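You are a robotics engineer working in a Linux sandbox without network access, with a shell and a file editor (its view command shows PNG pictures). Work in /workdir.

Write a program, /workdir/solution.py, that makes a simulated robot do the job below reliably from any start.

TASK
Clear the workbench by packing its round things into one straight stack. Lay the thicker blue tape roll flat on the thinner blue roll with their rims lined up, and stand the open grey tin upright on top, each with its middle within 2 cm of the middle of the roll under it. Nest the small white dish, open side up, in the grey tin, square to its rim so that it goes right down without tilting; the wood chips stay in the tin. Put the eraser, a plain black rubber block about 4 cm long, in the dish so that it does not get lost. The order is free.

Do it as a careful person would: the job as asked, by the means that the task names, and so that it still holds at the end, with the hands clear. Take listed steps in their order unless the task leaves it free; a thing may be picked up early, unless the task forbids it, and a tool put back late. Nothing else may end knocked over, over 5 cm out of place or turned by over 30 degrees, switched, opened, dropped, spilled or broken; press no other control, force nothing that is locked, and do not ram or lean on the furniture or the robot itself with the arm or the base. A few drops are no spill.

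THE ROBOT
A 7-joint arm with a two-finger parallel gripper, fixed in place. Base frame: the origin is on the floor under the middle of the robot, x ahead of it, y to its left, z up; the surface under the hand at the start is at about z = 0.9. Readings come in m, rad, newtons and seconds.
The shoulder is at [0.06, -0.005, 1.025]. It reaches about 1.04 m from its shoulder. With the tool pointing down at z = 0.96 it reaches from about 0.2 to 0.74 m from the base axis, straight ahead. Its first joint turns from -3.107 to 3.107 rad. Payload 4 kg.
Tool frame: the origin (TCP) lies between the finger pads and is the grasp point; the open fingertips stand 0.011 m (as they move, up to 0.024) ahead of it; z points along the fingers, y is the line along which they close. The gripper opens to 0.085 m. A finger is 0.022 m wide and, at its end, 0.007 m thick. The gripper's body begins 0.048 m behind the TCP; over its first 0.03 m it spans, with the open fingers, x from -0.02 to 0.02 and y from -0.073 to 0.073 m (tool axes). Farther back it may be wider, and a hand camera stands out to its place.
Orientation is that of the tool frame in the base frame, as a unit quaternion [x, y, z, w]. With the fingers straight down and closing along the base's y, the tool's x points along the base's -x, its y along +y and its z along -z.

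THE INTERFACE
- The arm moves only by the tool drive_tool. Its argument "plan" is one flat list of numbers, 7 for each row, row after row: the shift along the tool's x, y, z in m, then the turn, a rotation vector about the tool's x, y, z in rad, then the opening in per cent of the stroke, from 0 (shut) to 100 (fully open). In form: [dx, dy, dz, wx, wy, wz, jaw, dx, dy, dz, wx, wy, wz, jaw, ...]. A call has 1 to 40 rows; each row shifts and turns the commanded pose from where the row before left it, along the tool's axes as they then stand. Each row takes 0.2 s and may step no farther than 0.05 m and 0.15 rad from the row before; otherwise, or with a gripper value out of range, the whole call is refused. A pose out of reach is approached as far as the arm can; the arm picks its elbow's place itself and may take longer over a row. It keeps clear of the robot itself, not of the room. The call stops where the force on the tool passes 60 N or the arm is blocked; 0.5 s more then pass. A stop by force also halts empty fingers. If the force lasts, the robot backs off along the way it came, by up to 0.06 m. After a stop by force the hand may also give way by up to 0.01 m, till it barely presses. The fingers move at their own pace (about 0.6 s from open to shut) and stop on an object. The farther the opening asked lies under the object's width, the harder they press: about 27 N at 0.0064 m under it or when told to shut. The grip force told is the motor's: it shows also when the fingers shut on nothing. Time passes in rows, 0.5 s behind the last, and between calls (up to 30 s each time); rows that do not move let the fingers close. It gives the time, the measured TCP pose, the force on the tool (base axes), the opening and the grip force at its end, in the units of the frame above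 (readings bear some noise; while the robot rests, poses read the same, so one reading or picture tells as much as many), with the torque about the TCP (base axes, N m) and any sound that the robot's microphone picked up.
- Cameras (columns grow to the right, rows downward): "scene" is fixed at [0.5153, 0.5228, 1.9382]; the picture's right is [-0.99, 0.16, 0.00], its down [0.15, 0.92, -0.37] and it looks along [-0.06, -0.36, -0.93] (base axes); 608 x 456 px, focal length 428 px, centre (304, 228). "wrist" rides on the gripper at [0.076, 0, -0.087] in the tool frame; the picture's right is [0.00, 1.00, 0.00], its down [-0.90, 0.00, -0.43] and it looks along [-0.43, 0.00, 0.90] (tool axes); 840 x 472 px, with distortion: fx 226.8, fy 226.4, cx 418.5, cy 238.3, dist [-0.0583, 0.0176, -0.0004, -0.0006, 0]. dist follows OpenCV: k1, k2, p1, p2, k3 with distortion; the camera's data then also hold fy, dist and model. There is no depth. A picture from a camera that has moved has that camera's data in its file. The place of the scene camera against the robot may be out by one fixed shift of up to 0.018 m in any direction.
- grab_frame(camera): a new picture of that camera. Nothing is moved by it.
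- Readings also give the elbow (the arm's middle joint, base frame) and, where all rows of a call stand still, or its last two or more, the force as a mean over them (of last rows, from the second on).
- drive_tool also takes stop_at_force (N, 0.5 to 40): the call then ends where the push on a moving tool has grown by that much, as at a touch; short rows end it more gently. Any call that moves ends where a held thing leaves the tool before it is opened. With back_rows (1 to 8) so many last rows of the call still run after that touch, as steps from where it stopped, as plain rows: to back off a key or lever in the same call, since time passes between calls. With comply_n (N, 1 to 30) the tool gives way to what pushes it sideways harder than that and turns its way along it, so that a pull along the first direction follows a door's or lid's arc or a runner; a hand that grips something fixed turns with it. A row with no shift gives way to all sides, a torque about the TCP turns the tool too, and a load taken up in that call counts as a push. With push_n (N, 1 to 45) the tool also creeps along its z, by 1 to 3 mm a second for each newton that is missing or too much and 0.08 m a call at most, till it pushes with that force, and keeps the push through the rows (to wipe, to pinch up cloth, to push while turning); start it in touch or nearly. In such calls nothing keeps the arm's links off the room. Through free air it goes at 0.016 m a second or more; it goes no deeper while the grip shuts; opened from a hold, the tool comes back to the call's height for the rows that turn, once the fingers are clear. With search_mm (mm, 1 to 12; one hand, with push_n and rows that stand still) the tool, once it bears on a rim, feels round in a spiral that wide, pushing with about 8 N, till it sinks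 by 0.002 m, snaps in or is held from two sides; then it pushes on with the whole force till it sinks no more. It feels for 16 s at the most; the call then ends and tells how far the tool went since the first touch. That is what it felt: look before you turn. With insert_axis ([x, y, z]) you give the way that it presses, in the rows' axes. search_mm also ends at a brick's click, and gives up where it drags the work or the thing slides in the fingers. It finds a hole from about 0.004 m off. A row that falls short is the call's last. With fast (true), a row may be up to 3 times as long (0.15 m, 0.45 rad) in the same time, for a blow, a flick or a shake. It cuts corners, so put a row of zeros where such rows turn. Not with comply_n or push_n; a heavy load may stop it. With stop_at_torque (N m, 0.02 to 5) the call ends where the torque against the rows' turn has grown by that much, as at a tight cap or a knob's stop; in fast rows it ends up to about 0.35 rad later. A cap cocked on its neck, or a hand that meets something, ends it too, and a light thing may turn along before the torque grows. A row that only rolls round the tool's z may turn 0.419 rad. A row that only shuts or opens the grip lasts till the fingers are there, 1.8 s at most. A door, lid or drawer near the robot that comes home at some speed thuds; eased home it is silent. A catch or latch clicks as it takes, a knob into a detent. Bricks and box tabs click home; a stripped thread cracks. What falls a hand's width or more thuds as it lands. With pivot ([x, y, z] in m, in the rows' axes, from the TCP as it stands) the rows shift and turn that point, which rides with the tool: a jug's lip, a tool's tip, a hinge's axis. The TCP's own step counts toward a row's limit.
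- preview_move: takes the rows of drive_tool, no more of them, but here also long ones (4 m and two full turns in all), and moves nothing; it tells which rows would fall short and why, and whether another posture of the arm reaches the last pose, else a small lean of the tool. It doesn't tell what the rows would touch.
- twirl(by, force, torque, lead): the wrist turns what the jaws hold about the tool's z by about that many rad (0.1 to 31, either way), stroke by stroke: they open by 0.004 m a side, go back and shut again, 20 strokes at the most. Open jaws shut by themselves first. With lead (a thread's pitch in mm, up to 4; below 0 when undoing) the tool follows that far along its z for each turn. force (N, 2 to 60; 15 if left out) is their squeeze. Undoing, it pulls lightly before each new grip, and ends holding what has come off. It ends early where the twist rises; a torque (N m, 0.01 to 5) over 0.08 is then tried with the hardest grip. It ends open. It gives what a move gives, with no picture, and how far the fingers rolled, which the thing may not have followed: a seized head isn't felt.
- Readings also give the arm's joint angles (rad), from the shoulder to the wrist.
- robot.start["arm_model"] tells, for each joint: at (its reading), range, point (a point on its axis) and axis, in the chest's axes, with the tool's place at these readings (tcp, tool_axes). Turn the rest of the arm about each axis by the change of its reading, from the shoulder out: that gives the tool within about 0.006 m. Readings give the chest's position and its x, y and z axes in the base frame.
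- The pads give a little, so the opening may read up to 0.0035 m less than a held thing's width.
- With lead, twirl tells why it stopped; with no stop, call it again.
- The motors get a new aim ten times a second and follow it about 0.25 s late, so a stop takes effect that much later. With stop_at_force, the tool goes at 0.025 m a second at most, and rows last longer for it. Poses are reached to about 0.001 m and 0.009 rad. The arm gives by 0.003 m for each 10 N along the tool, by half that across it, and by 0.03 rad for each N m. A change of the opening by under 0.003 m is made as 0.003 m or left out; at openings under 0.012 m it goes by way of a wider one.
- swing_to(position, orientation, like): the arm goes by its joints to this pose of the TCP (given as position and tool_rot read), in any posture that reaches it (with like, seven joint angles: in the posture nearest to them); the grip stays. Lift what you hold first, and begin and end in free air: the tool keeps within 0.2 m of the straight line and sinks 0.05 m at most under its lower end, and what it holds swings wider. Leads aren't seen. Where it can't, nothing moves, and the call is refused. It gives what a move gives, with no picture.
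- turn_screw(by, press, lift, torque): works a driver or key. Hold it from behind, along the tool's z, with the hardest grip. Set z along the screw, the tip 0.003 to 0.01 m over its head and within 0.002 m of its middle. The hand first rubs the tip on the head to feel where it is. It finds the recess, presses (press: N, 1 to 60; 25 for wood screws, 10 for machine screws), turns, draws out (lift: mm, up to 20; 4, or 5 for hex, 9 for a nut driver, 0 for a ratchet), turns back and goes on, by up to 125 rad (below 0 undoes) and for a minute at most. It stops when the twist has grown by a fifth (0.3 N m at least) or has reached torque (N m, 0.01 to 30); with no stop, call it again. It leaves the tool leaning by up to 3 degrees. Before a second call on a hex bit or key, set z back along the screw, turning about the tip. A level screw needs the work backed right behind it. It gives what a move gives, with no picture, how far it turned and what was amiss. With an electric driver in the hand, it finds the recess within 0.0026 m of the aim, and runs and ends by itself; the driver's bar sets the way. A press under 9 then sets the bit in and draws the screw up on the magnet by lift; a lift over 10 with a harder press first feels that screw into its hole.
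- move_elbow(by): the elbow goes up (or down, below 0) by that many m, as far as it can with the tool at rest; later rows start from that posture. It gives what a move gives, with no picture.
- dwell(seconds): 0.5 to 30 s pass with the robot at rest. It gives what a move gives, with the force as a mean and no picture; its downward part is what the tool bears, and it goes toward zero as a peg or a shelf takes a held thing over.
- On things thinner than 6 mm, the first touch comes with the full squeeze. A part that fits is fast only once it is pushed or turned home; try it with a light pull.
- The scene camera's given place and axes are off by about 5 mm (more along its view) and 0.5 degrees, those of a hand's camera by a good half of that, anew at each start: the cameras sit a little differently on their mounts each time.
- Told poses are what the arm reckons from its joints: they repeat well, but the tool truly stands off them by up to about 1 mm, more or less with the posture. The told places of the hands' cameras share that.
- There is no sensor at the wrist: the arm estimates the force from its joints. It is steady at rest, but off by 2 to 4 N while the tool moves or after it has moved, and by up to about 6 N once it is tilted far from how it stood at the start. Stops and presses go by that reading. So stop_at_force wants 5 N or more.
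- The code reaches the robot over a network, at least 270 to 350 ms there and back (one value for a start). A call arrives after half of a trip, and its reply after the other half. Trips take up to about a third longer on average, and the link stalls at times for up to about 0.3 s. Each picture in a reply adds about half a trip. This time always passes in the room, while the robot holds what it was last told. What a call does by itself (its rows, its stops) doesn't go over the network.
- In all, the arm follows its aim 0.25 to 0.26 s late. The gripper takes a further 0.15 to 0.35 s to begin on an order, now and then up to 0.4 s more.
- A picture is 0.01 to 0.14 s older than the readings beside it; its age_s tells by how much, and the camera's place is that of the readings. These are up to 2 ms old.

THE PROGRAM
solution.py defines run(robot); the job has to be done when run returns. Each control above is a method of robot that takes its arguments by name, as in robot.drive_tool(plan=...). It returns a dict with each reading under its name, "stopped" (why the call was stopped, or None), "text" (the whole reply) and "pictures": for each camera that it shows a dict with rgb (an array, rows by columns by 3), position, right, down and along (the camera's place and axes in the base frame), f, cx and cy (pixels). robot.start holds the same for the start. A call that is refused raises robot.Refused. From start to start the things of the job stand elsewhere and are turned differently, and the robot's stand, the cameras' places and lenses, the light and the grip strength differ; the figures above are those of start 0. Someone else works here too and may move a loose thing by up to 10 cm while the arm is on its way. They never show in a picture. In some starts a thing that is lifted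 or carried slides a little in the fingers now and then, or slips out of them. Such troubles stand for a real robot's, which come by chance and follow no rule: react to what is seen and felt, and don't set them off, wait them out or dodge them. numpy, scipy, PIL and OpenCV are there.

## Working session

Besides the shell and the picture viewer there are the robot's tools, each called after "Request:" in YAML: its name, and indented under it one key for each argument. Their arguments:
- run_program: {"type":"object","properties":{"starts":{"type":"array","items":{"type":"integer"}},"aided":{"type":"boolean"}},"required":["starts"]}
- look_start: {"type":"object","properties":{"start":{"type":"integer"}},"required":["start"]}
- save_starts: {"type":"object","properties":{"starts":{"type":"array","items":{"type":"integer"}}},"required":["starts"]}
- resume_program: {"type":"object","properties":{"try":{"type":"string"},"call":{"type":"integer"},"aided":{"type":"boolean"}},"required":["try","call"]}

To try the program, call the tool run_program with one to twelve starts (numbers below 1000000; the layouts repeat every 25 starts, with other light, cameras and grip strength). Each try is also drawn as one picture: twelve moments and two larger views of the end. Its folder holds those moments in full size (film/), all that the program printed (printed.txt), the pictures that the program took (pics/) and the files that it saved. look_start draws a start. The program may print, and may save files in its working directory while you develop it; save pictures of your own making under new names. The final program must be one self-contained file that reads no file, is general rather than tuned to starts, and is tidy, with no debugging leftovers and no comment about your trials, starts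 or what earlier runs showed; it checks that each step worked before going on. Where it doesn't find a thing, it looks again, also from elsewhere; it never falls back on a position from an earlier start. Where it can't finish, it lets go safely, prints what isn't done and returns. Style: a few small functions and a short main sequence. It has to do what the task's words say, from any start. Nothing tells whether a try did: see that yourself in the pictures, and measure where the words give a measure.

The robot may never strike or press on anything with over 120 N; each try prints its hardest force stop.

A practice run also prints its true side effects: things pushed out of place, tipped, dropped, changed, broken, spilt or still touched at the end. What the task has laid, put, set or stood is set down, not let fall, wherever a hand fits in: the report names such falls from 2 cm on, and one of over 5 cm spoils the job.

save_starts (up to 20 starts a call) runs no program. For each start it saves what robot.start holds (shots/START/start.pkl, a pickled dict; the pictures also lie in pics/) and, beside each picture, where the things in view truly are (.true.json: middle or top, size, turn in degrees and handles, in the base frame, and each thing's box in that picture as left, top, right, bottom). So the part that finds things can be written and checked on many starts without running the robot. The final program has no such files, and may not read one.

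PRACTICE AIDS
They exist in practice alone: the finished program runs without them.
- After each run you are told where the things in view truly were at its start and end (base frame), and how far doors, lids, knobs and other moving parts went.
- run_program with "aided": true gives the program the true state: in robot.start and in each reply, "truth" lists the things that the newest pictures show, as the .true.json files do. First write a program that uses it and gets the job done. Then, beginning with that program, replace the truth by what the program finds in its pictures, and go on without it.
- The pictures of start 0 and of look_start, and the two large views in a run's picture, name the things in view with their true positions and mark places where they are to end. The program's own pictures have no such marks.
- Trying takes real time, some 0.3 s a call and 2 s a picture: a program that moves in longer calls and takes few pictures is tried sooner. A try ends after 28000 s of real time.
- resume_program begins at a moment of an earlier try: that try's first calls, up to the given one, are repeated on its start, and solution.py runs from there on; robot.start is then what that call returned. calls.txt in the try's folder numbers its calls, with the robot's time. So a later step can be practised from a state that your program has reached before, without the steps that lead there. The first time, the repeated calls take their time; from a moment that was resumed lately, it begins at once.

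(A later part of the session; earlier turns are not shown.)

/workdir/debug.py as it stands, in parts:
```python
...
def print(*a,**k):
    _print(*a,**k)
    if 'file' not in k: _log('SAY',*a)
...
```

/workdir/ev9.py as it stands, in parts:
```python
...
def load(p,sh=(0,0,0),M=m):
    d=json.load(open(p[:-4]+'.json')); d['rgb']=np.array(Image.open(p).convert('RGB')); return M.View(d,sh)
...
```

```bash
cd /workdir && sed -n 430,676p solution.py
```

```text
        def pose(axes):
            beside = point - axes @ CAMERA
            z = max(self.clearance, point[2] + height)
            return beside + axes[:, 2] * (z - beside[2]) / axes[2, 2], axes

        if self.keeps_level():
            axes = self.facing(point)
        else:
            tilt = least_tilt(lambda t: reachable(*pose(hand_axes(point, t, roll))), tilt)
            axes = hand_axes(point, tilt, roll)
        self.travel(*pose(axes))
        return View(self.picture('wrist'), self.camera_shift)


# ---------------------------------------------------------------- finding things

class Bench:
    """What has been seen where."""

    def __init__(self, arm):
        self.arm, self.seen, self.doubted = arm, {}, set()
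        self.overview = View(arm.picture('scene'))  # shows what the arm hides later

    def taken(self, spot, thing):
        """Whether another round thing stands there."""
        others = (seen.top for other, seen in self.seen.items() if other.radius and other is not thing)
        return any(apart(spot, top) < 0.04 for top in others)

    def likely(self, thing, centre, half, *views):
        """The best few spots in wide views; those where something else stands come last."""
        found = spots(views, thing, centre, half, 0.0025, 0.35)[:3 * len(views)]
        return sorted(found, key=lambda spot: self.taken(spot, thing))

    def guesses(self, thing):
        """Where the thing was, then what a higher look, the scene camera and a sweep suggest."""
        if thing in self.seen:
            last = self.seen[thing].top
            yield last
            yield from self.likely(thing, last, 0.25, self.arm.look_at(last, 0.2))
        scene = View(self.arm.picture('scene'))
        yield from self.likely(thing, SHOULDER + [0.4, 0, 0], 0.9, scene, self.overview)
        for angle in (0.0, 0.7, 1.4, -0.7, -1.4):
            middle = polar(angle, 0.65, TABLE)
            yield from self.likely(thing, middle, 0.4, self.arm.look_at(middle, 0.27, 0.3))

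    def inspect(self, thing, guess):
        for _ in range(3):
            view = self.arm.look_at(guess)
            found = spots([view], thing, guess, 0.15, 0.0015, 0.45)
            if not found:
                return None
            if np.linalg.norm(found[0] - guess) < 0.02:
                return measure(view, thing, found[0])
            guess = found[0]
        return None

    def find(self, thing):
        """Look for a thing now; the hand ends above it."""
        for guess in self.guesses(thing):
            sighting = self.inspect(thing, guess)
            if sighting and (thing.radius or not self.taken(sighting.top, thing)):
                self.seen[thing] = sighting
                self.doubted.discard(thing)
                return sighting
        raise Setback(f'cannot find the {thing.name}')

    def recall(self, thing):
        return self.seen[thing] if thing in self.seen and thing not in self.doubted else self.find(thing)


def calibrate(arm, bench):
    """Shift the wrist camera so that views of the thick roll from all sides agree."""
    guess = bench.find(THICK).top
    views = [arm.look_at(guess, tilt=tilt, roll=roll)
             for tilt, roll in ((0, -1.4), (0, 0), (0, 1.4), (0.6, 0))]
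    tops = np.concatenate([fit_rim(view, THICK, guess)[0] for view in views])
    system = np.vstack([np.c_[np.eye(3), -view.axes] for view in views])
    solution = np.linalg.lstsq(system, tops, rcond=None)[0]
    bench.doubted |= set(ROLLS)
    if abs(system @ solution - tops).max() > 0.002 or abs(solution[3:]).max() > 0.011:
        bench.seen[THIN] = bench.seen.pop(THICK)  # it may be the other roll, so try the others first
        raise Setback('the views of the thick roll do not agree')
    arm.camera_shift = solution[3:]


# ---------------------------------------------------------------- handling things

def roll_across(sighting):
    """The least roll of the hand with which the fingers close across a thing's axis."""
    return (bearing(sighting.top) - sighting.yaw + np.pi / 2) % np.pi - np.pi / 2


def grip_pose(thing, sighting, tilt):
    grip = GRIPS[thing]
    axes = hand_axes(sighting.top, tilt, roll_across(sighting) if thing is ERASER else 0.0)
    offset = [0.0, grip.aside, grip.bite - fingertip(grip.width)]
    return sighting.top - grip.depth * UP + axes @ offset, axes


def pick(arm, thing, sighting, destination):
    """Take a thing, with the hand leaning just enough to bring it level to its destination."""
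    def works(tilt):
        if thing is ERASER:  # it need not stay level
            position, axes = grip_pose(thing, sighting, tilt)
            return reachable(position + 0.03 * UP, axes)
        poses = [grip_pose(thing, end, tilt) for end in (sighting, destination)]
        return all(reachable(at_height(position, TRAVEL + 0.015), axes) for position, axes in poses)

    grip = GRIPS[thing]
    position, axes = grip_pose(thing, sighting, least_tilt(works))
    arm.opening = grip.approach
    doubt = 0.012 if thing is ERASER else 0.0  # its height is felt, with the fingertips beside it
    if arm.settle(position, axes, doubt) > doubt + 0.004:
        raise Setback(f'a finger came down on the {thing.name}')
    foot = axes.T @ (sighting.top - thing.height * UP - position)
    if thing is ERASER:
        position, foot = arm.position + 0.002 * UP, (fingertip(grip.width) + 0.001) * UP
        arm.move(position)
    arm.set_fingers(max(grip.width - 0.013, 0.0))
    if abs(arm.width - grip.width) > (0.01 if thing is ERASER else 0.005):  # it may lie on its edge
        arm.set_fingers(grip.approach)
        raise Setback(f'the fingers missed the {thing.name}')
    arm.load = Load(thing, arm.width, foot, (position, axes))
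    if thing is TIN:
        arm.clearance = TRAVEL
    arm.move(position + 0.025 * UP, step=0.01)


def let_go(arm):
    thing = arm.load.thing
    if thing is ERASER:  # the dish is narrowest at its floor, where opening fingers would wedge
        arm.move(arm.position + 0.004 * UP)
    if thing is TIN:  # on the stack it is the tallest thing on the bench
        arm.clearance = max(TRAVEL, arm.position[2] + 0.07)
    arm.load = None
    arm.set_fingers(GRIPS[thing].release)
    arm.move(*arm.within_reach(arm.position + 0.035 * UP, arm.axes), step=0.01)


def put_back(arm):
    arm.settle(*arm.load.origin, 0.012)
    let_go(arm)


def lower_onto(arm, point):
    """Lower the load's foot onto a point, and tell whether it came to bear where it should."""
    thing, axes = arm.load.thing, arm.facing(point)
    if thing is ERASER:
        axes = arm.within_reach(point + 0.04 * UP, hand_axes(point))[1]
    if thing is TIN:  # it is barely wider than the roll's hole: a little aside, its edge cannot drop in
        point = point + 0.006 * axes[:, 1]
    position = point - GRIPS[thing].sink * UP - axes @ arm.load.foot
    return -np.inf < arm.settle(position, axes, 0.012) < GRIPS[thing].leeway


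def press_rim(arm, top, veer):
    """Level the dish in the tin by pressing on its rim, with one fingertip on either side."""
    def pose(tilt):
        axes = turn(veer * UP) @ hand_axes(top, tilt)
        return top + axes @ [FINGER_WIDTH / 2, 0.0, -fingertip(arm.opening)], axes

    arm.opening = 0.067
    tilt = least_tilt(lambda t: reachable(pose(t)[0] + 0.03 * UP, pose(t)[1]), 0.1)
    arm.settle(*pose(tilt), beyond=0.012, force=PRESS)
    arm.opening = arm.width  # fingers that move down here drag the dish along
    arm.move(arm.position + 0.02 * UP, step=0.005)
    arm.opening = OPEN


def upright_dish(arm, bench):
    """Find the dish. If it lies on its side, push its upper rim until it tips onto its foot."""
    with suppress(Setback):
        return bench.recall(DISH)
    if DISH in bench.seen:
        bench.seen[FALLEN] = bench.seen.pop(DISH)
    fallen = bench.seen[DISH] = bench.find(FALLEN)
    bench.doubted.add(DISH)
    rim, mouth = at_height(fallen.top, TABLE + 0.06 + fingertip(0.0)), turn(fallen.yaw * UP)[:, 0]
    axes = hand_axes(rim, 0.0, roll_across(fallen))
    arm.opening = 0.0
    if arm.settle(*arm.within_reach(rim + 0.04 * mouth, axes), 0.0) < 0.002:
        arm.move(*arm.within_reach(rim - 0.012 * mouth, axes), step=0.004, stop_at_force=TOUCH)
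    arm.opening = OPEN
    return bench.find(DISH)


def transfer(arm, bench, thing, onto):
    destination = bench.recall(onto)
    source = bench.find(thing)
    bench.doubted |= {thing, onto} - {THIN}
    pick(arm, thing, source, destination)
    destination = bench.find(onto)
    if not lower_onto(arm, destination.top):
        raise Setback(f'the {thing.name} did not come to rest on the {onto.name}')
    let_go(arm)
    if thing is DISH:
        for veer in (-0.75, 0.75):
            press_rim(arm, bench.find(TIN).top, veer)
    bench.seen[thing] = source._replace(top=destination.top + (thing.height - GRIPS[thing].sink) * UP)
    bench.doubted |= {onto} - set(ROLLS)


def steps_left(arm, bench, slack):
    """What remains to be done, as the bench looks now; the rolls may be out of line by slack."""
    thin, thick = bench.recall(THIN).top, bench.recall(THICK).top
    if apart(thick, thin) > slack or abs(thick[2] - thin[2] - THICK.height) > 0.007:
        return STEPS
    tin = bench.recall(TIN)
    if shows_chips(tin):
        return STEPS[2:] if shows_eraser(upright_dish(arm, bench)) else STEPS[1:]
    if not shows_eraser(tin):
        return (ERASER, TIN), (TIN, THICK)
    return STEPS[3:] if apart(tin.top, thick) > 0.014 else ()


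def recover(arm):
    """Set down what is still held and get clear of the bench."""
    with suppress(Setback):
        if arm.load:
            put_back(arm)
    with suppress(Setback):
        if arm.load:
            let_go(arm)
        arm.withdraw()
        arm.unfold()


def run(robot):
    arm = Arm(robot)
    bench = Bench(arm)
    arm.unfold()
    steps = STEPS
    for attempt in range(MAX_ATTEMPTS):
        try:
            if not arm.camera_shift.any():
                calibrate(arm, bench)
            steps = steps_left(arm, bench, 0.004 + 0.001 * attempt)
            if not steps:
                break
            transfer(arm, bench, *steps[0])
        except Setback as trouble:
            print('Setback:', trouble)
            recover(arm)
    with suppress(Setback):
        arm.withdraw()
    undone = ', '.join(f'{thing.name} to {onto.name}' for thing, onto in steps)
    print(f'Not done: {undone}.' if steps else 'Done.')
```

```bash
cd /workdir && cat dishrep.py press.py; echo ----; cat debug.py; echo ----; sed -n 108,320p solution.py
```

```text
import re,sys
for d in sys.argv[1:]:
    L=open(d+'/log.txt').read().split('\n')
    out=[d[5:]]
    for l in L:
        t=l.split()
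        if 'PICKED' in l and 'thick' in l: out.append('roll tool%s w%s'%(t[4],t[6]))
        if 'INHAND' in l and 'thick' in l: out.append('in%s%s'%(re.sub(' +',' ',re.search(r'\[[^\]]*\]',l).group(0)),t[-1]))
        if 'LOOSE dish' in l: out.append('| dish '+t[-1])
        if 'PRESS' in l: out.append('%s:%s'%(t[2],re.search(r'\] (t\d+)',l).group(1)))
    print(*out)
import glob,re,sys,numpy as np
rows=[]
for d in sys.argv[1:]:
    L=open(d+'/log.txt').read().split('\n')
    for i,l in enumerate(L):
        if 'PRESS' in l:
            k=i-1
            while ' mv ' not in L[k]: k-=1
            w=float(re.search(r' w ([\d.]+)',L[k]).group(1))
            t=int(re.search(r'\] t(\d+)',l).group(1))
            j=i-1
            while not ('PRESS' in L[j] or 'LOOSE dish' in L[j]): j-=1
            rows.append((round(w*1000),int(re.search(r'\] t(\d+)',L[j]).group(1)),t))
print(' '.join('%d:%d>%d'%r for r in rows))
----


# ======================= practice logging only =======================
import json as _json, time as _time
np.set_printoptions(precision=4,suppress=True,linewidth=200)
_N={'thick roll':'blue masking tape roll','thin roll':'masking tape','tin':'scrap tin','dish':'white oil dish','eraser':'black eraser'}
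_T={}; _S={'arm':None,'n':0,'t':0}
def _log(*a):
    with open('log.txt','a') as f: print('%5.1f'%_S['t'],*a,file=f)
def _mm(v): return (np.asarray(v)*1000).round(1)
def _top(th): return np.array(_T[th.name]['centre'])+UP*th.height/2 if th.name in _T else np.zeros(3)
def _note(r):
    a=_S['arm']; _S['t']=r.get('time_s',_S['t'])
    for t in r.get('truth',[]):
        for k,n in _N.items():
            if t['name']==n:
                held=a.load.thing.name if a and a.load else None
                if k in _T and k!=held and (held,k) not in (('dish','eraser'),('tin','eraser'),('tin','dish')) and np.linalg.norm(np.subtract(t['centre'],_T[k]['centre']))>0.006:
                    _log('MOVED',k,_T[k]['centre'],t['centre'],'tilt',t['tilt'],'tcp before %.3f after %.3f'%(np.linalg.norm(_T[k]['centre']-a.position),np.linalg.norm(np.subtract(_T[k]['centre'],r.get('position',a.position)))))
                _T[k]=t
class _Robot:
    def __init__(s,r): s.r=r; s.start=r.start; s.Refused=r.Refused; _note(r.start)
    def drive_tool(s,**k):
        r=s.r.drive_tool(**k); _S['n']+=1; _note(r)
        _log('  mv',_S['n'],'G' if 'stop_at_force' in k else ' ',np.array(r['position']),'F',r['contact_force'],'w',r['gripper_width'],'j',np.round(r['joint angles'],1),(r['stopped'] or '')[:60],[(q,r[q]) for q in r if q not in s.start and q[:6] not in('joints','mean f','stoppe')] or '')
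        return r
    def swing_to(s,**k):
        r=s.r.swing_to(**k); _S['n']+=1; _note(r); _log('swing',np.round(r['joint angles'],1),r['stopped']); return r
    def grab_frame(s,**k):
        r=s.r.grab_frame(**k); _S['n']+=1; _note(r); a=_S['arm']
        with open('pics.jsonl','a') as f: f.write(_json.dumps(dict(n=_S['n'],cam=k['camera'],p=a.position.tolist(),R=a.axes.tolist(),w=a.width,shift=a.camera_shift.tolist(),want=_S.get('want'),held=a.load and a.load.thing.name,truth=_T))+'\n')
        return r
def _state(*names):
    return ' | '.join('%s %s t%s'%(k,_T[k]['centre'],_T[k]['tilt']) for k in names if k in _T)
_init=Arm.__init__
def _i(s,r): _init(s,r); _S['arm']=s
Arm.__init__=_i
_find=Bench.find
def _f(s,th):
    _S['want']=th.name; n=_S['n']; r=_find(s,th)
    ex=''
    if th is ERASER and 'eraser' in _T: ex='yaw err %.1f'%((np.degrees(r.yaw)-_T['eraser']['yaw']+90)%180-90)
    if th in(TIN,DISH):
        l,b=inside(r); ex='chips %.2f dark %.2f'%(np.mean((b<np.median(b)-0.1)&(l>0.45*np.median(l))),np.mean(l<0.45*np.median(l)))
    _log('FOUND',th.name,r.top,'err',_mm(r.top-_top(th)),ex,'calls',_S['n']-n); return r
Bench.find=_f
_fit=fit_rim
def fit_rim(view,th,top):
    r=_fit(view,th,top)
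    _log('   fit',th.name,'moved',_mm(r[0]-top),'err',_mm(r[0]-_top(th)),'share %.2f'%r[1])
    return r
_cal=calibrate
def calibrate(a,b): _cal(a,b); _log('CALIB',_mm(a.camera_shift))
_pick=pick
def pick(a,th,s,d):
    _log('PICK',th.name); _pick(a,th,s,d); _log('PICKED tool tilt %.0f'%np.degrees(np.arccos(min(1,-a.axes[2,2]))),'w',a.width,_state(th.name))
_st=Arm.settle
def _s(a,*p,**k):
    r=_st(a,*p,**k); _log('SETTLE %.1f'%(r*1000),a.load.thing.name if a.load else '-',*(['PRESS',_state('dish','tin')] if 'force' in k else [])); return r
Arm.settle=_s
_lg=let_go
def let_go(a):
    k=a.load.thing.name; _log('INHAND slide',_mm(np.array(_T[k]['centre'])-UP*a.load.thing.height/2-a.position-a.axes@a.load.foot),_state(k)); _lg(a); _log('LOOSE',_state(k))
_print=print
def print(*a,**k):
    _print(*a,**k)
    if 'file' not in k: _log('SAY',*a)
_run=run
def run(robot):
    t=_time.process_time()
    try: _run(_Robot(robot))
    finally:
        _log('END cpu %.0f'%(_time.process_time()-t),_state(*_N))
        if len(_T)==5:
            c={k:np.array(v['centre']) for k,v in _T.items()}
            _log('RESULT',*['%s %s t%s'%(a,_mm(c[a]-c[b]),_T[a]['tilt']) for a,b in (('thick roll','thin roll'),('tin','thick roll'),('dish','tin'),('eraser','dish'))])
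_top0=_top
def _top(th): return np.array(_T['dish']['centre']) if th is FALLEN and 'dish' in _T else _top0(th)
----
# ---------------------------------------------------------------- pictures

class View:
    """A picture together with the camera that took it."""

    def __init__(self, picture, shift=(0.0, 0.0, 0.0)):
        self.picture = picture
        self.rgb = cv2.GaussianBlur(np.asarray(picture['rgb'], np.float32), (0, 0), 0.6)
        self.axes = np.array([picture[key] for key in ('right', 'down', 'along')]).T
        self.eye = np.array(picture['position']) + self.axes @ shift
        self.white = np.percentile(self.rgb, 90)

    def colours(self, grid):
        """The colours at a grid of points in the base frame; NaN outside the picture."""
        pic, rays = self.picture, (grid - self.eye) @ self.axes
        x, y = np.moveaxis(rays[..., :2] / np.maximum(rays[..., 2:], 0.01), -1, 0)
        k1, k2, p1, p2 = pic.get('dist', [0] * 4)[:4]
        rr = x * x + y * y
        gain = 1 + k1 * rr + k2 * rr * rr
        u = (x * gain + 2 * p1 * x * y + p2 * (rr + 2 * x * x)) * pic['f'] + pic['cx']
        v = (y * gain + 2 * p2 * x * y + p1 * (rr + 2 * y * y)) * pic.get('fy', pic['f']) + pic['cy']
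        return cv2.remap(self.rgb, u.astype(np.float32), v.astype(np.float32), cv2.INTER_LINEAR,
                         borderValue=(np.nan,) * 3)

    def onto_level(self, points, z):
        """Slide points along their lines of sight to a height."""
        rays = points - self.eye
        return self.eye + rays * (z - self.eye[2]) / rays[..., 2:]


def blueness(rgb):
    return np.nan_to_num((rgb[..., 2] - rgb[..., 0]) / (rgb[..., 2] + rgb[..., 0] + 20))


def flat(offsets):
    """Complex offsets as level vectors."""
    return np.dstack([offsets.real, offsets.imag, 0 * offsets.real])


class Plan:
    """A square of a level plane as a view shows it. Offsets within it are complex numbers."""

    def __init__(self, view, centre, half, cell):
        ticks = np.arange(-half, half + cell / 2, cell)
        self.view, self.centre, self.cell = view, centre, cell
        self.offsets = ticks + 1j * ticks[:, None]
        self.grid = centre + flat(self.offsets)
        rgb = view.colours(self.grid)
        self.light = np.nan_to_num(rgb.mean(2) / view.white)
        self.glow = np.nan_to_num(rgb.max(2) / view.white)  # of the strongest colour
        self.blue = blueness(rgb)
        dy, dx = np.gradient(cv2.GaussianBlur(np.log(rgb + 15), (0, 0), 0.7), axis=(0, 1))
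        slope = np.nan_to_num(dx + 1j * dy)
        slope = 3 * slope - 2 * slope.mean(2, keepdims=True)  # hue counts more than shade
        self.edges = (slope ** 2).sum(2) / ((abs(slope) ** 2).sum(2) + 0.0012)

    def mean(self, image, offsets, weights=1):
        """For each cell, the mean of an image at these offsets from it."""
        rows, cols = np.round(np.array([offsets.imag, offsets.real]) / self.cell).astype(int)
        size, pad = len(image), abs(np.r_[rows, cols]).max()
        image = np.pad(image, pad)
        terms = np.broadcast(rows + pad, cols + pad, np.complex64(weights))
        return sum(w * image[r:r + size, c:c + size] for r, c, w in terms).real / len(offsets)

    def outline(self, offsets, normals):
        """For each cell, how well edges follow this closed outline round it (1 at best)."""
        sides = [self.mean(self.edges, o, n.conj() ** 2)
                 for o, n in zip(np.split(offsets, 4), np.split(normals, 4))]
        return (np.mean(sides, 0) + np.min(sides, 0)) / 2


def ring(count=48):
    return np.exp(2j * np.pi * (np.arange(count) + 0.5) / count)


def round_score(plan, thing):
    """A circle of the thing's size, with blue round it if and only if it is a roll."""
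    core, inner, fringe, outer = (plan.mean(plan.blue, size * thing.radius * ring(16))
                                  for size in (0.45, 0.82, 1.17, 1.5))
    if thing in ROLLS:
        coloured = fringe - inner > 0.2
    else:
        coloured = np.max([inner, fringe, outer], 0) - core < 0.27
    return plan.outline(thing.radius * ring(), ring()) * coloured


def eraser_score(plan, yaw):
    """An evenly black rectangle like a face of the eraser, on the bench, which is lighter than the floor."""
    normals, spin = np.repeat([1, 1j, -1, -1j], 8), np.exp(1j * yaw)
    square = normals * (1 + 1j * np.tile(np.linspace(-0.8, 0.8, 8), 4))
    scores = []
    for length, width in ERASER_FACES if plan.cell < 0.002 else ERASER_FACES[:1]:
        offsets = (square.real * length + 1j * square.imag * width) / 2 * spin
        glow, power = (plan.mean(plan.glow ** n, 0.65 * offsets[::2]) for n in (1, 2))
        pale, mottled = glow / 0.3, np.sqrt(abs(power - glow ** 2)) / (20 * plan.cell)
        scores.append(plan.outline(offsets, normals * spin) / np.maximum(np.maximum(pale ** 2, mottled), 1))
    on_bench = np.minimum(plan.mean(np.minimum(plan.light, 0.5), 0.06 * ring(12)) / 0.4, 1)
    return np.max(scores, 0) * on_bench ** 2


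def fallen_score(plan, yaw):
    """The outline of the dish on its side, mouth towards yaw: all of it, or its upturned half."""
    rims = np.r_[flat(DISH.radius * ring())[0] + DISH.height * UP, flat(DISH_FOOT * ring())[0]]
    lying = Rotation.from_euler('ZY', [yaw, np.arctan2(DISH.height, DISH.radius - DISH_FOOT)])
    scores = []
    for part in (rims, rims[rims[:, 0] < 0]):
        points = plan.centre + lying.apply(part - rims.mean(0))
        points = plan.view.onto_level(points, plan.centre[2]) - plan.centre
        corners = points[ConvexHull(points[:, :2]).vertices] @ [1, 1j, 0]
        way = abs(corners - np.roll(corners, 1)).cumsum()
        offsets = np.interp(np.arange(48) / 48 * way[-1], way, corners, period=way[-1])
        normals = 1j * np.exp(1j * np.angle(np.roll(offsets, 1) - np.roll(offsets, -1)))
        scores.append(plan.outline(offsets, normals) * plan.mean(plan.light > 0.42, 0.6 * offsets[::4]))
    return np.maximum(*scores)


def turned_scores(plan, thing, step):
    """For a thing that is not round: yaws so many degrees apart, and the scores at each."""
    score, span = (eraser_score, 180) if thing is ERASER else (fallen_score, 360)
    yaws = np.radians(range(0, span, step))
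    return yaws, np.array([score(plan, yaw) for yaw in yaws])


def spots(views, thing, centre, half, cell, least):
    """The places in these views that look like the thing's top, best first."""
    found = []
    for view, rest in product(views, thing.rests):
        plan = Plan(view, at_height(centre, TABLE + rest + thing.height), half, cell)
        score = round_score(plan, thing) if thing.radius else turned_scores(plan, thing, 10)[1].max(0)
        peaks = (score == maximum_filter(score, int(0.03 / cell))) & (score > least)
        found += zip(score[peaks], plan.grid[peaks])
    best = []
    for _, spot in sorted(found, key=lambda item: -item[0]):
        ahead = abs(bearing(spot)) < 2.0 and 0.25 < apart(spot, SHOULDER) < 0.95
        if ahead and all(apart(spot, other) > 0.04 for other in best):
            best.append(spot)
    return best


def edge_points(view, thing, top, reach):
    """The strongest edge on each spoke of the thing's circle, within reach of it."""
    grid = top + flat((thing.radius + np.arange(-reach, reach, 0.0002)) * ring(120)[:, None])
    slope = np.nan_to_num(np.gradient(view.colours(grid), axis=1))
    if thing in ROLLS:
        strength = slope[..., 2] - slope[..., 0]
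    else:
        strength = np.linalg.norm(3 * slope - 2 * slope.mean(2, keepdims=True), axis=2)
    best = strength.argmax(1)
    clear = (best > 0) & (best < grid.shape[1] - 1) & (strength.max(1) > 0.4)
    return grid[np.arange(len(grid)), best][clear]


def fit_rim(view, thing, top):
    """Fit the thing's circle to a view: its middle, and the share of it that fits."""
    def misfit(shift):
        middle = top + shift
        return np.linalg.norm(view.onto_level(points, middle[2]) - middle, axis=1) - thing.radius

    shift = np.zeros(3)
    for reach in (0.012 if thing in ROLLS else 0.005, 0.004, 0.002, 0.0012):
        points = edge_points(view, thing, top + shift, reach)
        shift = least_squares(lambda x: np.r_[misfit(x), 0.05 * x], shift, loss='cauchy',
                              f_scale=0.0005, x_scale=0.001).x
    return top + shift, np.sum(abs(misfit(shift)) < 0.0007) / 120


def measure_turned(view, thing, spot):
    plan, folds = Plan(view, spot, 0.07, 0.001), 2 if thing is ERASER else 1
    yaws, scores = turned_scores(plan, thing, 3)
    scores *= abs(plan.offsets) < 0.005
    k, row, col = np.nonzero(scores >= 0.9 * scores.max())
    yaw = np.angle(np.exp(1j * folds * yaws[k]).sum()) / folds
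    return Sighting(plan.grid[row, col].mean(0), yaw, view) if scores.max() > 0.55 else None


def measure(view, thing, spot):
    """Confirm a spot in a close view and place it exactly; None if it is something else."""
    if not thing.radius:
        return measure_turned(view, thing, spot)
    top, share = fit_rim(view, thing, spot)
    if thing in ROLLS:  # at a height where it cannot lie, it is the other roll
        sighting = Sighting(top, 0.0, view)
        fits = -0.006 < top[2] - TABLE - thing.height < max(thing.rests) + 0.006
    else:
        sighting = Sighting(view.onto_level(top, spot[2]), 0.0, view)
        fits = abs(top[2] - spot[2]) < 0.018 and (spot[2] > TABLE + 0.1 or not ringed_in_blue(sighting))
    return sighting if share > 0.55 and fits and not (thing is DISH and shows_chips(sighting)) else None


def ringed_in_blue(sighting):
    spokes = sighting.top + flat(np.arange(0.02, 0.08, 0.002) * ring(24)[:, None])
    bluest = blueness(sighting.view.colours(spokes)).max(1)
    return np.mean(bluest > np.median(inside(sighting)[1]) + 0.25) > 0.6


def inside(sighting):
    """Lightness and blueness of what lies within the rim of the dish or the tin."""
    plan = Plan(sighting.view, sighting.top, 0.03, 0.001)
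    disc = abs(plan.offsets) < 0.03
    return plan.light[disc], plan.blue[disc]


def shows_chips(sighting):
    light, blue = inside(sighting)
    return np.mean((blue < np.median(blue) - 0.1) & (light > 0.45 * np.median(light))) > 0.06


def shows_eraser(sighting):
    light, _ = inside(sighting)
    return np.mean(light < 0.45 * np.median(light)) > 0.04


# ---------------------------------------------------------------- the arm
```

```bash
cd /workdir && ls runs/041_start798/pics | tail -30; tail -42 runs/041_start798/calls.txt; ls shots | head -30; python3 - <<'E'
import json,glob
for s in (19,21,23,12,13):
    for f in glob.glob(f'shots/{s}/**/*scene*.true.json',recursive=True)[:1]:
        j=json.load(open(f))
        for t in (j if isinstance(j,list) else j.get('things',j)):
            if any(k in str(t) for k in ('dish','tin','chip')): print(s,t)
E
```

```text
059_wrist.json
059_wrist.png
060_scene.json
060_scene.png
062_wrist.json
062_wrist.png
063_scene.json
063_scene.png
066_wrist.json
066_wrist.png
078_wrist.json
078_wrist.png
089_wrist.json
089_wrist.png
091_wrist.json
091_wrist.png
101_wrist.json
101_wrist.png
111_wrist.json
111_wrist.png
119_wrist.json
119_wrist.png
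127_wrist.json
127_wrist.png
129_wrist.json
129_wrist.png
138_wrist.json
138_wrist.png
147_wrist.json
147_wrist.png
81 161.5 s grab_frame
82 163.3 s drive_tool
83 166.5 s drive_tool
84 169.4 s drive_tool
85 171.0 s drive_tool
86 172.8 s drive_tool
87 174.1 s drive_tool
88 175.6 s drive_tool
89 175.9 s grab_frame
90 178.4 s drive_tool
91 181.5 s drive_tool
92 184.7 s drive_tool
93 186.6 s drive_tool
94 188.4 s drive_tool
95 190.5 s drive_tool
96 190.9 s grab_frame
97 193.2 s drive_tool
98 196.3 s drive_tool
99 199.4 s drive_tool
100 201.1 s drive_tool
101 203.0 s drive_tool
102 205.2 s drive_tool
103 205.6 s grab_frame
104 206.9 s drive_tool
105 207.4 s grab_frame
106 208.9 s drive_tool
107 213.5 s drive_tool
108 215.8 s drive_tool
109 217.3 s drive_tool
110 218.8 s drive_tool
111 220.4 s drive_tool
112 223.7 s drive_tool
113 224.1 s grab_frame
114 226.6 s drive_tool
115 228.2 s drive_tool
116 231.0 s drive_tool
117 232.3 s drive_tool
118 234.0 s drive_tool
119 235.5 s drive_tool
120 237.8 s drive_tool
121 238.2 s grab_frame
122 240.3 s drive_tool
0
1
10
11
12
13
14
15
16
17
18
19
2
20
21
22
23
24
25
26
27
28
29
3
30
31
32
33
34
35
19 {'name': 'scrap tin', 'centre': [0.747, -0.009, 0.93], 'size': [0.08, 0.078, 0.06], 'yaw': 165.0, 'tilt': 0, 'foot_top_z': [0.9, 0.96], 'box': [108, 261, 158, 308]}
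19 {'name': 'white oil dish', 'centre': [0.528, 0.032, 0.918], 'size': [0.074, 0.072, 0.037], 'yaw': 82.0, 'tilt': 0, 'foot_top_z': [0.9, 0.937], 'box': [216, 208, 254, 243]}
21 {'name': 'scrap tin', 'centre': [0.751, -0.107, 0.93], 'size': [0.08, 0.078, 0.06], 'yaw': -134.0, 'tilt': 0, 'foot_top_z': [0.9, 0.96], 'box': [112, 247, 160, 288]}
21 {'name': 'white oil dish', 'centre': [0.68, 0.16, 0.918], 'size': [0.074, 0.072, 0.037], 'yaw': -23.0, 'tilt': 0, 'foot_top_z': [0.9, 0.937], 'box': [256, 257, 293, 295]}
23 {'name': 'scrap tin', 'centre': [0.688, -0.159, 0.93], 'size': [0.08, 0.078, 0.06], 'yaw': 52.0, 'tilt': 0, 'foot_top_z': [0.9, 0.96], 'box': [108, 305, 158, 350]}
23 {'name': 'white oil dish', 'centre': [0.496, 0.031, 0.918], 'size': [0.074, 0.072, 0.037], 'yaw': -114.0, 'tilt': 0, 'foot_top_z': [0.9, 0.937], 'box': [227, 220, 265, 257]}
23 {'name': 'wood chip', 'centre': [0.674, -0.148, 0.908], 'size': [0.026, 0.014, 0.009], 'yaw': 60.0, 'tilt': 0, 'foot_top_z': [0.904, 0.913], 'box': [137, 315, 151, 329]}
23 {'name': 'wood chip', 'centre': [0.688, -0.159, 0.908], 'size': [0.03, 0.014, 0.009], 'yaw': 56.0, 'tilt': 0, 'foot_top_z': [0.904, 0.913], 'box': [129, 321, 146, 337]}
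23 {'name': 'wood chip', 'centre': [0.702, -0.17, 0.908], 'size': [0.034, 0.014, 0.009], 'yaw': 52.0, 'tilt': 0, 'foot_top_z': [0.904, 0.913], 'box': [121, 327, 140, 345]}
12 {'name': 'scrap tin', 'centre': [0.736, -0.029, 0.93], 'size': [0.08, 0.078, 0.06], 'yaw': -153.0, 'tilt': 0, 'foot_top_z': [0.9, 0.96], 'box': [197, 301, 233, 334]}
12 {'name': 'white oil dish', 'centre': [0.704, 0.169, 0.918], 'size': [0.074, 0.072, 0.037], 'yaw': -84.0, 'tilt': 0, 'foot_top_z': [0.9, 0.937], 'box': [280, 302, 309, 332]}
12 {'name': 'wood chip', 'centre': [0.728, -0.013, 0.908], 'size': [0.034, 0.014, 0.009], 'yaw': -153.0, 'tilt': 0, 'foot_top_z': [0.904, 0.913], 'box': [220, 308, 229, 322]}
13 {'name': 'scrap tin', 'centre': [0.798, 0.014, 0.93], 'size': [0.08, 0.078, 0.06], 'yaw': -134.0, 'tilt': 0, 'foot_top_z': [0.9, 0.96], 'box': [242, 113, 269, 146]}
13 {'name': 'white oil dish', 'centre': [0.56, 0.064, 0.918], 'size': [0.074, 0.072, 0.037], 'yaw': -27.0, 'tilt': 0, 'foot_top_z': [0.9, 0.937], 'box': [306, 164, 332, 189]}
```

```bash
cd /workdir && for f in $(ls runs/0[23]*/log.txt); do r=$(grep RESULT $f | sed 's/.*| *//; s/.*\(dish \[[^]]*\] t[0-9]*\).*/\1/' ); [ -n "$r" ] && echo "$(dirname $f | cut -c6-) $r"; done | tail -110
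```

```text
020_start28 dish [ 0.  0. 16.] t1
020_start29 dish [-1.  0. 11.] t1
020_start30 dish [ 0.  0. 12.] t1
020_start31 dish [ 0.  0. 12.] t0
020_start32 dish [ 0.  0. 15.] t1
020_start33 dish [ 0.  0. 16.] t1
020_start34 dish [ 0.  0. 16.] t1
020_start35 dish [ 0.  0. 12.] t0
020_start37 dish [-2.  2. 10.] t12
020_start38 dish [-1.  1. 11.] t4
021_start1 dish [ 0.  1. 11.] t2
021_start14 dish [ 0.  0. 12.] t0
021_start15 dish [ 0.  0. 15.] t1
021_start2 dish [ 0.  0. 11.] t0
021_start37 dish [-1.  1. 11.] t4
021_start4 dish [ 0. -1. 11.] t1
021_start5 dish [ 0.  0. 15.] t0
021_start8 dish [ 0.  1. 11.] t1
023_start105 dish [ 0.  0. 15.] t1
023_start107 dish [ 0.  0. 15.] t1
023_start109 dish [ 0.  0. 16.] t1
023_start111 dish [ 0.  1. 11.] t1
026_start112 dish [ 1.  0. 11.] t2
026_start113 dish [ 0.  0. 11.] t0
026_start114 dish [ 1.  0. 13.] t2
026_start115 dish [ 0.  0. 15.] t1
026_start116 dish [ 0.  0. 12.] t1
026_start117 dish [ 1.  0. 14.] t2
026_start118 dish [ 1. -1. 12.] t1
026_start119 dish [ 0.  0. 11.] t1
026_start120 dish [ 0. -1. 15.] t1
026_start121 dish [ 0.  0. 14.] t1
026_start122 dish [ 0.  0. 11.] t1
026_start123 dish [ 0.  1. 11.] t1
028_start124 dish [-140.  208.  -12.] t0
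028_start125 dish [ 1.  0. 16.] t1
028_start126 dish [ 0.  0. 11.] t1
028_start127 dish [-1.  1. 11.] t2
028_start128 dish [ 0.  0. 16.] t0
028_start129 dish [ 0.  1. 11.] t4
028_start130 dish [-1. -1. 15.] t2
028_start131 dish [ 0.  0. 15.] t2
028_start132 dish [ 0.  0. 15.] t0
028_start133 dish [ 0.  0. 15.] t1
028_start136 dish [ 0.  1. 12.] t1
028_start137 dish [-1.  1. 10.] t1
029_start124 dish [ 0.  1. 15.] t1
030_start138 dish [-248.   98.    0.] t73
030_start139 dish [ 0. -1. 12.] t4
030_start140 dish [ 1. -1. 12.] t2
030_start141 dish [ 0.  0. 11.] t1
030_start142 dish [ 0.  0. 11.] t1
030_start143 dish [ 0.  1. 11.] t2
030_start145 dish [ 0. -1. 12.] t2
030_start161 dish [ 0.  0. 12.] t2
033_start138 dish [-238.   51.  -12.] t0
034_start100 dish [-82. -51.   0.] t75
035_start100 dish [-82. -51.   0.] t75
036_start100 dish [-1. -1. 16.] t2
037_start100 dish [ 0. -1. 15.] t3
038_start138 dish [ 1.  0. 12.] t1
039_start0 dish [ 0.  1. 16.] t1
039_start13 dish [ 0.  0. 12.] t0
039_start14 dish [ 0.  0. 12.] t0
039_start2 dish [ 1.  0. 11.] t2
039_start4 dish [ 0.  0. 12.] t1
039_start7 dish [ 0.  1. 15.] t1
```

```bash
cd /workdir && python3 - <<'E'
from PIL import Image
a=Image.open('runs/041_start798/film.png').crop((40,660,600,730)).resize((1680,210),Image.LANCZOS)
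b=Image.open('start0/pics/000_scene.png'); print(b.size)
b=b.resize((b.width*2,b.height*2),Image.LANCZOS)
im=Image.new('RGB',(1680,210+b.height)); im.paste(a,(0,0)); im.paste(b,(0,210)); im.save('v/goal.png')
E
cat start0/pics/000_scene.json | head -c 1500; ls start0/pics; grep -il goal -r shots/0 start0 | head
```

```text
(608, 456)
{"position": [0.5153, 0.5228, 1.9382], "right": [-0.9875, 0.1574, 0.0], "down": [0.1465, 0.9192, -0.3655], "along": [-0.0575, -0.3609, -0.9308], "f": 428.4, "cx": 304.0, "cy": 228.0, "age_s": 0.054}000_scene.json
000_scene.png
000_wrist.json
000_wrist.png
```

View /workdir/v/goal.png

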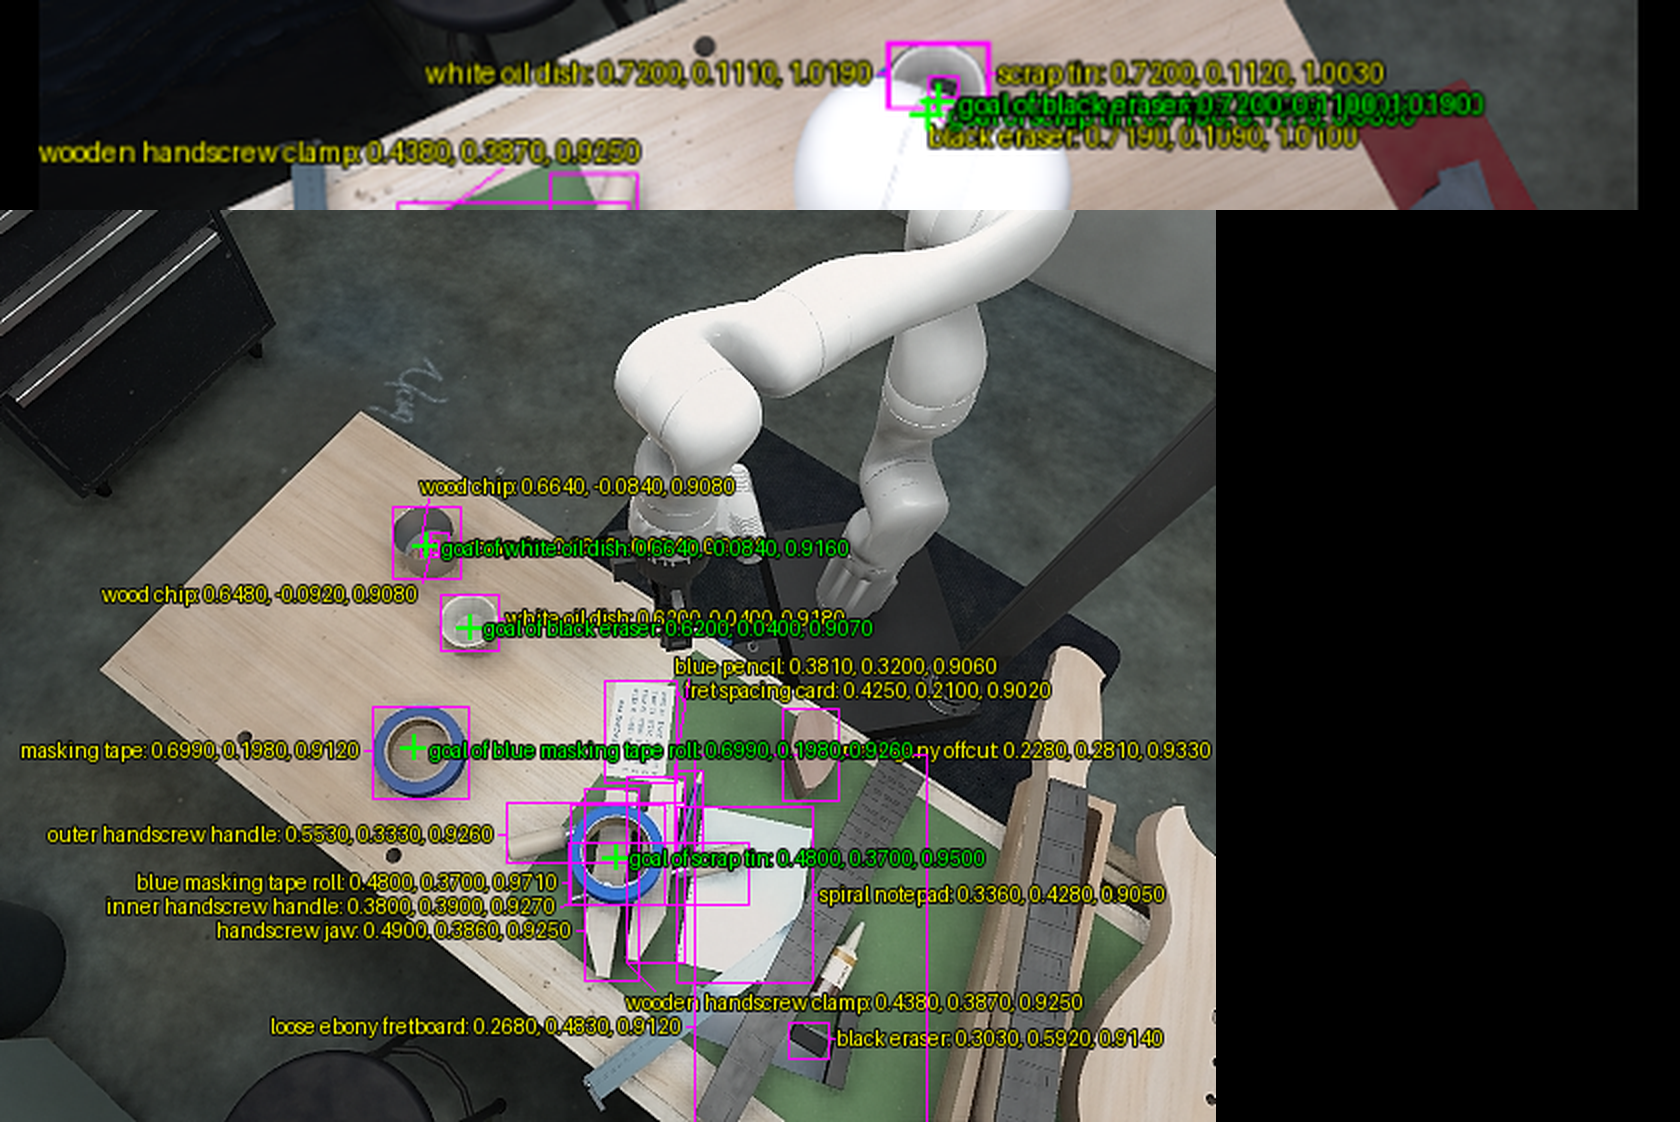

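```bash
cd /workdir && ls -lt --time-style=+%H:%M *.py | awk '{print $6,$5,$7}' | tr '\n' ';'; echo; cat exp.py | head -80; echo ------; tail -40 base_exp.py; echo -----; ls runs | sed 's/_start.*//' | uniq -c | tr '\n' ' '
```

```text
08:55 686 ends.py;08:51 30068 main_v4.py;08:51 30068 solution.py;08:51 30068 main.py;08:49 1773 ev9.py;08:47 1692 ev12.py;08:42 879 tip2.py;08:39 706 ev11.py;08:37 919 ev10.py;08:34 29636 main_v3.py;08:34 1254 ev8.py;08:33 2078 ev7.py;08:33 813 ev6.py;08:04 145 shim.py;07:53 4292 debug.py;07:49 1191 ev5.py;07:49 1349 tip.py;07:43 1424 ev4.py;07:42 1263 ev3.py;07:42 27188 main_v2.py;07:21 1799 ev2.py;07:09 554 press.py;06:35 26359 main_v1.py;06:28 690 evrep.py;06:25 2086 ev.py;06:08 504 dishrep.py;06:06 355 exp.py;05:28 653 t3.py;05:28 856 t2.py;05:28 2973 det.py;05:25 579 z2.py;05:23 1844 t1.py;05:23 2798 vis.py;05:22 581 z1.py;05:21 380 ds.py;05:18 7983 aided.py;05:11 2166 base_exp.py;05:04 1153 dv.py;05:01 555 mont.py;05:01 682 tab.py;

def _run(robot):
    arm = Arm(robot); bench=Bench(arm)
    arm.picture('scene'); arm.picture()
    _print(_state('dish','tin'))
    for veer in (-0.75,0.75,-0.75,0.75):
        arm.rise(); arm.picture()
        press_rim(arm,_top(TIN)+[0.001,-0.001,0],veer)
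        _print(veer,'tilt %.2f'%np.arccos(-arm.axes[2,2]),_state('dish','tin'))
    arm.rise()
------
from scipy.spatial.transform import Rotation as Ro
np.set_printoptions(precision=4,suppress=True,linewidth=160)
UP=np.array([0,0,1.])
def hand(az, tilt, roll=0.0):
    R = Ro.from_euler('z', az) * Ro.from_euler('y', -tilt) * Ro.from_euler('x', np.pi) * Ro.from_euler('z', roll)
    return R.as_matrix()
def tip(w): return 0.011+np.sqrt(0.0571**2-(w/2-0.0055)**2)-0.0435
def azi(c): return np.arctan2(c[1],c[0]-0.06)
class Arm:
    def __init__(s, robot):
        s.r = robot; s.take(robot.start); s.jaw = 0.085
    def take(s,r):
        s.last=r; s.p=np.array(r['position']); s.R=Ro.from_quat(r['tool_rot']).as_matrix()
    def swing(s,p,R):
        s.take(s.r.swing_to(position=[float(x) for x in p], orientation=[float(x) for x in Ro.from_matrix(R).as_quat()]))
    def go(s, p=None, R=None, jaw=None, step=0.04, tag='', fix=0, **kw):
        R = s.R if R is None else R
        p = s.p if p is None else np.array(p, float)
        if jaw is not None: s.jaw = jaw
        w = Ro.from_matrix(s.R.T @ R).as_rotvec()
        n = int(max(1, np.ceil(np.linalg.norm(p - s.p) / step), np.ceil(np.linalg.norm(w) / 0.14)))
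        rows = []; Rk = s.R
        for k in range(n):
            rows += list(Rk.T @ (p - s.p) / n) + list(w / n) + [min(100,s.jaw/0.085*100)]
            Rk = Rk @ Ro.from_rotvec(w / n).as_matrix()
        s.take(s.r.drive_tool(plan=[float(x) for x in rows], **kw))
        r=s.last
        print(tag,'t',r['time_s'],'at',s.p,'err mm',((s.p-p)*1000).round(1),'rot',Ro.from_matrix(R.T@s.R).as_rotvec().round(3),'F',r['contact_force'],'w',r['gripper_width'],'g',r['grasp_force'],r['stopped'],[k for k in r if k not in s.r.start and k[:6]!='joints'])
        if fix: return s.go(p,R,tag=tag+'+',fix=fix-1)
        return r
    def truth(s,*names,cam='wrist'):
        r=s.r.grab_frame(camera=cam)
        T={}
        for t in r['truth']:
            T[t['name']]=t
            if any(n in t['name'] for n in names): print('    ',t['name'],t['centre'],'tilt',t.get('tilt'),'yaw',t.get('yaw'),t.get('foot_top_z'))
        return T
import builtins
def print(*a):
    with open('log.txt','a') as f: builtins.print(*a,file=f)
-----
      1 003       1 004       1 005       8 006       2 007       2 008       1 009       6 010       2 011       3 012       1 013       4 014      12 015       1 016       1 017       1 018       1 019      10 020       8 021      12 022       4 023       1 024       1 025      12 026       1 027      12 028       1 029       8 030       6 031       4 032       1 033       1 034       1 035       1 036       1 037       1 038       6 039      12 040      12 041 
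```

```bash
cd /workdir && for d in runs/00* runs/01[0-4]*; do n=$(wc -l < $d/printed.txt); echo "$d $n $(grep -ci 'dish' $d/printed.txt) $(wc -l < $d/calls.txt)"; done | head -70; sed -n 320,430p solution.py
```

```text
runs/003_start0 252 0 32
runs/004_start0 37 13 31
runs/005_start0 53 12 66
runs/006_start0 18 5 14
runs/006_start1 18 5 14
runs/006_start14 18 5 14
runs/006_start15 18 5 14
runs/006_start2 18 5 14
runs/006_start4 18 5 14
runs/006_start5 18 5 14
runs/006_start8 18 5 14
runs/007_start0 0 0 42
runs/007_start8 0 0 42
runs/008_start0 12 0 2
runs/008_start24 12 0 2
runs/009_start24 0 0 106
runs/010_start11 0 0 108
runs/010_start12 0 0 54
runs/010_start18 0 0 97
runs/010_start24 0 0 52
runs/010_start3 0 0 105
runs/010_start7 0 0 106
runs/011_start18 13 0 415
runs/011_start3 17 0 34
runs/012_start12 28 0 
runs/012_start24 3 0 133
runs/012_start3 1 0 120
runs/013_start12 4 0 1
runs/014_start12 2 0 107
runs/014_start3 1 0 127
runs/014_start6 2 0 126
runs/014_start9 1 0 119
# ---------------------------------------------------------------- the arm

class Arm:
    """Moves the tool in base coordinates and keeps track of what it holds."""

    def __init__(self, robot):
        self.robot, self.opening, self.load = robot, OPEN, None
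        self.camera_shift, self.clearance = np.zeros(3), TRAVEL
        self.take_pose(robot.start)

    def take_pose(self, reply):
        self.position = np.array(reply['position'])
        self.axes = Rotation.from_quat(reply['tool_rot']).as_matrix()
        self.width = reply['gripper_width']

    def keeps_level(self):
        return self.load is not None and self.load.thing is not ERASER

    def unfold(self):
        """Swing into the plain elbow-up posture, in which no joint is near its end."""
        for aside, distance in ((0.0, 0.35), (0.0, 0.45), (0.5, 0.35), (-0.5, 0.35)):
            position = polar(bearing(self.position) + aside, distance, TABLE + 0.35)
            with suppress(self.robot.Refused):
                self.take_pose(self.robot.swing_to(
                    position=position.tolist(),
                    orientation=Rotation.from_matrix(hand_axes(position)).as_quat().tolist(),
                    like=[bearing(position), 0.0, 0.0, 1.5, 0.0, 1.6, 0.0]))
                return

    def rows(self, position, axes, step):
        """A plan that goes round the robot's axis, so it neither cuts in nor winds the wrist."""
        ends = np.array([[bearing(p), apart(p, SHOULDER), p[2]] for p in (self.position, position)])
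        swing, outward, rise = ends[1] - ends[0]
        twist = turn_between(turn(swing * UP) @ self.axes, axes)
        length = np.linalg.norm([swing * ends[:, 1].max(), outward, rise])
        count = int(min(40, 1 + max(length / step, (abs(swing) + np.linalg.norm(twist)) / 0.14)))
        plan, here, facing = [], self.position, self.axes
        for part in np.arange(1, count + 1) / count:
            there = polar(*(ends[0] + part * (ends[1] - ends[0])))
            turned = turn(part * swing * UP) @ self.axes @ turn(part * twist)
            plan += [*facing.T @ (there - here), *turn_between(facing, turned), 100 * (self.opening / OPEN)]
            here, facing = there, turned
        return [float(value) for value in plan]

    def drive(self, plan, guard):
        """Run a plan, check that the load is still there, and tell what stopped it, if anything."""
        try:
            reply = self.robot.drive_tool(plan=plan, **guard)
        except self.robot.Refused as refusal:
            raise Setback(str(refusal)) from refusal
        self.take_pose(reply)
        if self.load and abs(self.width - self.load.width) > 0.005:
            name, self.load = self.load.thing.name, None
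            raise Setback(f'the {name} slipped out of the fingers')
        return reply['stopped']

    def move(self, position, axes=None, step=0.04, **guard):
        """Go to a pose; with a guard, tell whether a touch ended the move."""
        axes = self.axes if axes is None else axes
        for _ in range(2):
            stopped = self.drive(self.rows(position, axes, step), guard)
            miss = np.linalg.norm(self.position - position)
            if guard and (stopped or miss > 0.007):
                return True
            if stopped:
                raise Setback(stopped)
            if miss < 0.003:  # the next rows start from the commanded pose, not the measured one
                self.position, self.axes = position, axes
            if miss < 0.007:
                return False
        raise Setback('the arm fell short')

    def set_fingers(self, opening):
        self.opening = opening
        self.move(self.position)

    def within_reach(self, position, axes):
        """This pose, leaned as far as the reach demands and the load allows."""
        sideways = hand_axes(position)[:, 1]
        tilt = least_tilt(lambda t: reachable(position, turn(t * sideways) @ axes))
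        if self.keeps_level() and tilt > 0.05:
            raise Setback(f'cannot carry the {self.load.thing.name} that far')
        return position, turn(tilt * sideways) @ axes

    def travel(self, position, axes):
        """Go above a pose, over the top of everything on the bench."""
        if self.position[2] < self.clearance - 0.003:
            self.move(*self.within_reach(at_height(self.position, self.clearance), self.axes), step=0.02)
        self.move(*self.within_reach(at_height(position, max(position[2], self.clearance)), axes))

    def withdraw(self):
        home = polar(bearing(self.position), 0.45, TABLE + 0.3)
        self.travel(home, hand_axes(home))

    def settle(self, position, axes, beyond, force=TOUCH):
        """Come down on a pose until something touches, and tell how high above it that was."""
        self.travel(position + 0.03 * UP, axes)
        touched = self.move(position + 0.02 * UP, axes, step=0.004, stop_at_force=TOUCH)
        touched = touched or self.move(position - beyond * UP, step=0.003, stop_at_force=force)
        return self.position[2] - position[2] if touched else -np.inf

    def facing(self, point):
        """The present axes, swung round the robot towards a point."""
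        return turn((bearing(point) - bearing(self.position)) * UP) @ self.axes

    def picture(self, camera):
        return self.robot.grab_frame(camera=camera)['pictures'][camera]

    def look_at(self, point, height=0.08, tilt=0.0, roll=0.0):
        """Picture a point from above, along the fingers, so that they hide none of it."""
        def pose(axes):bash: runs/012_start12/calls.txt: No such file or directory
```

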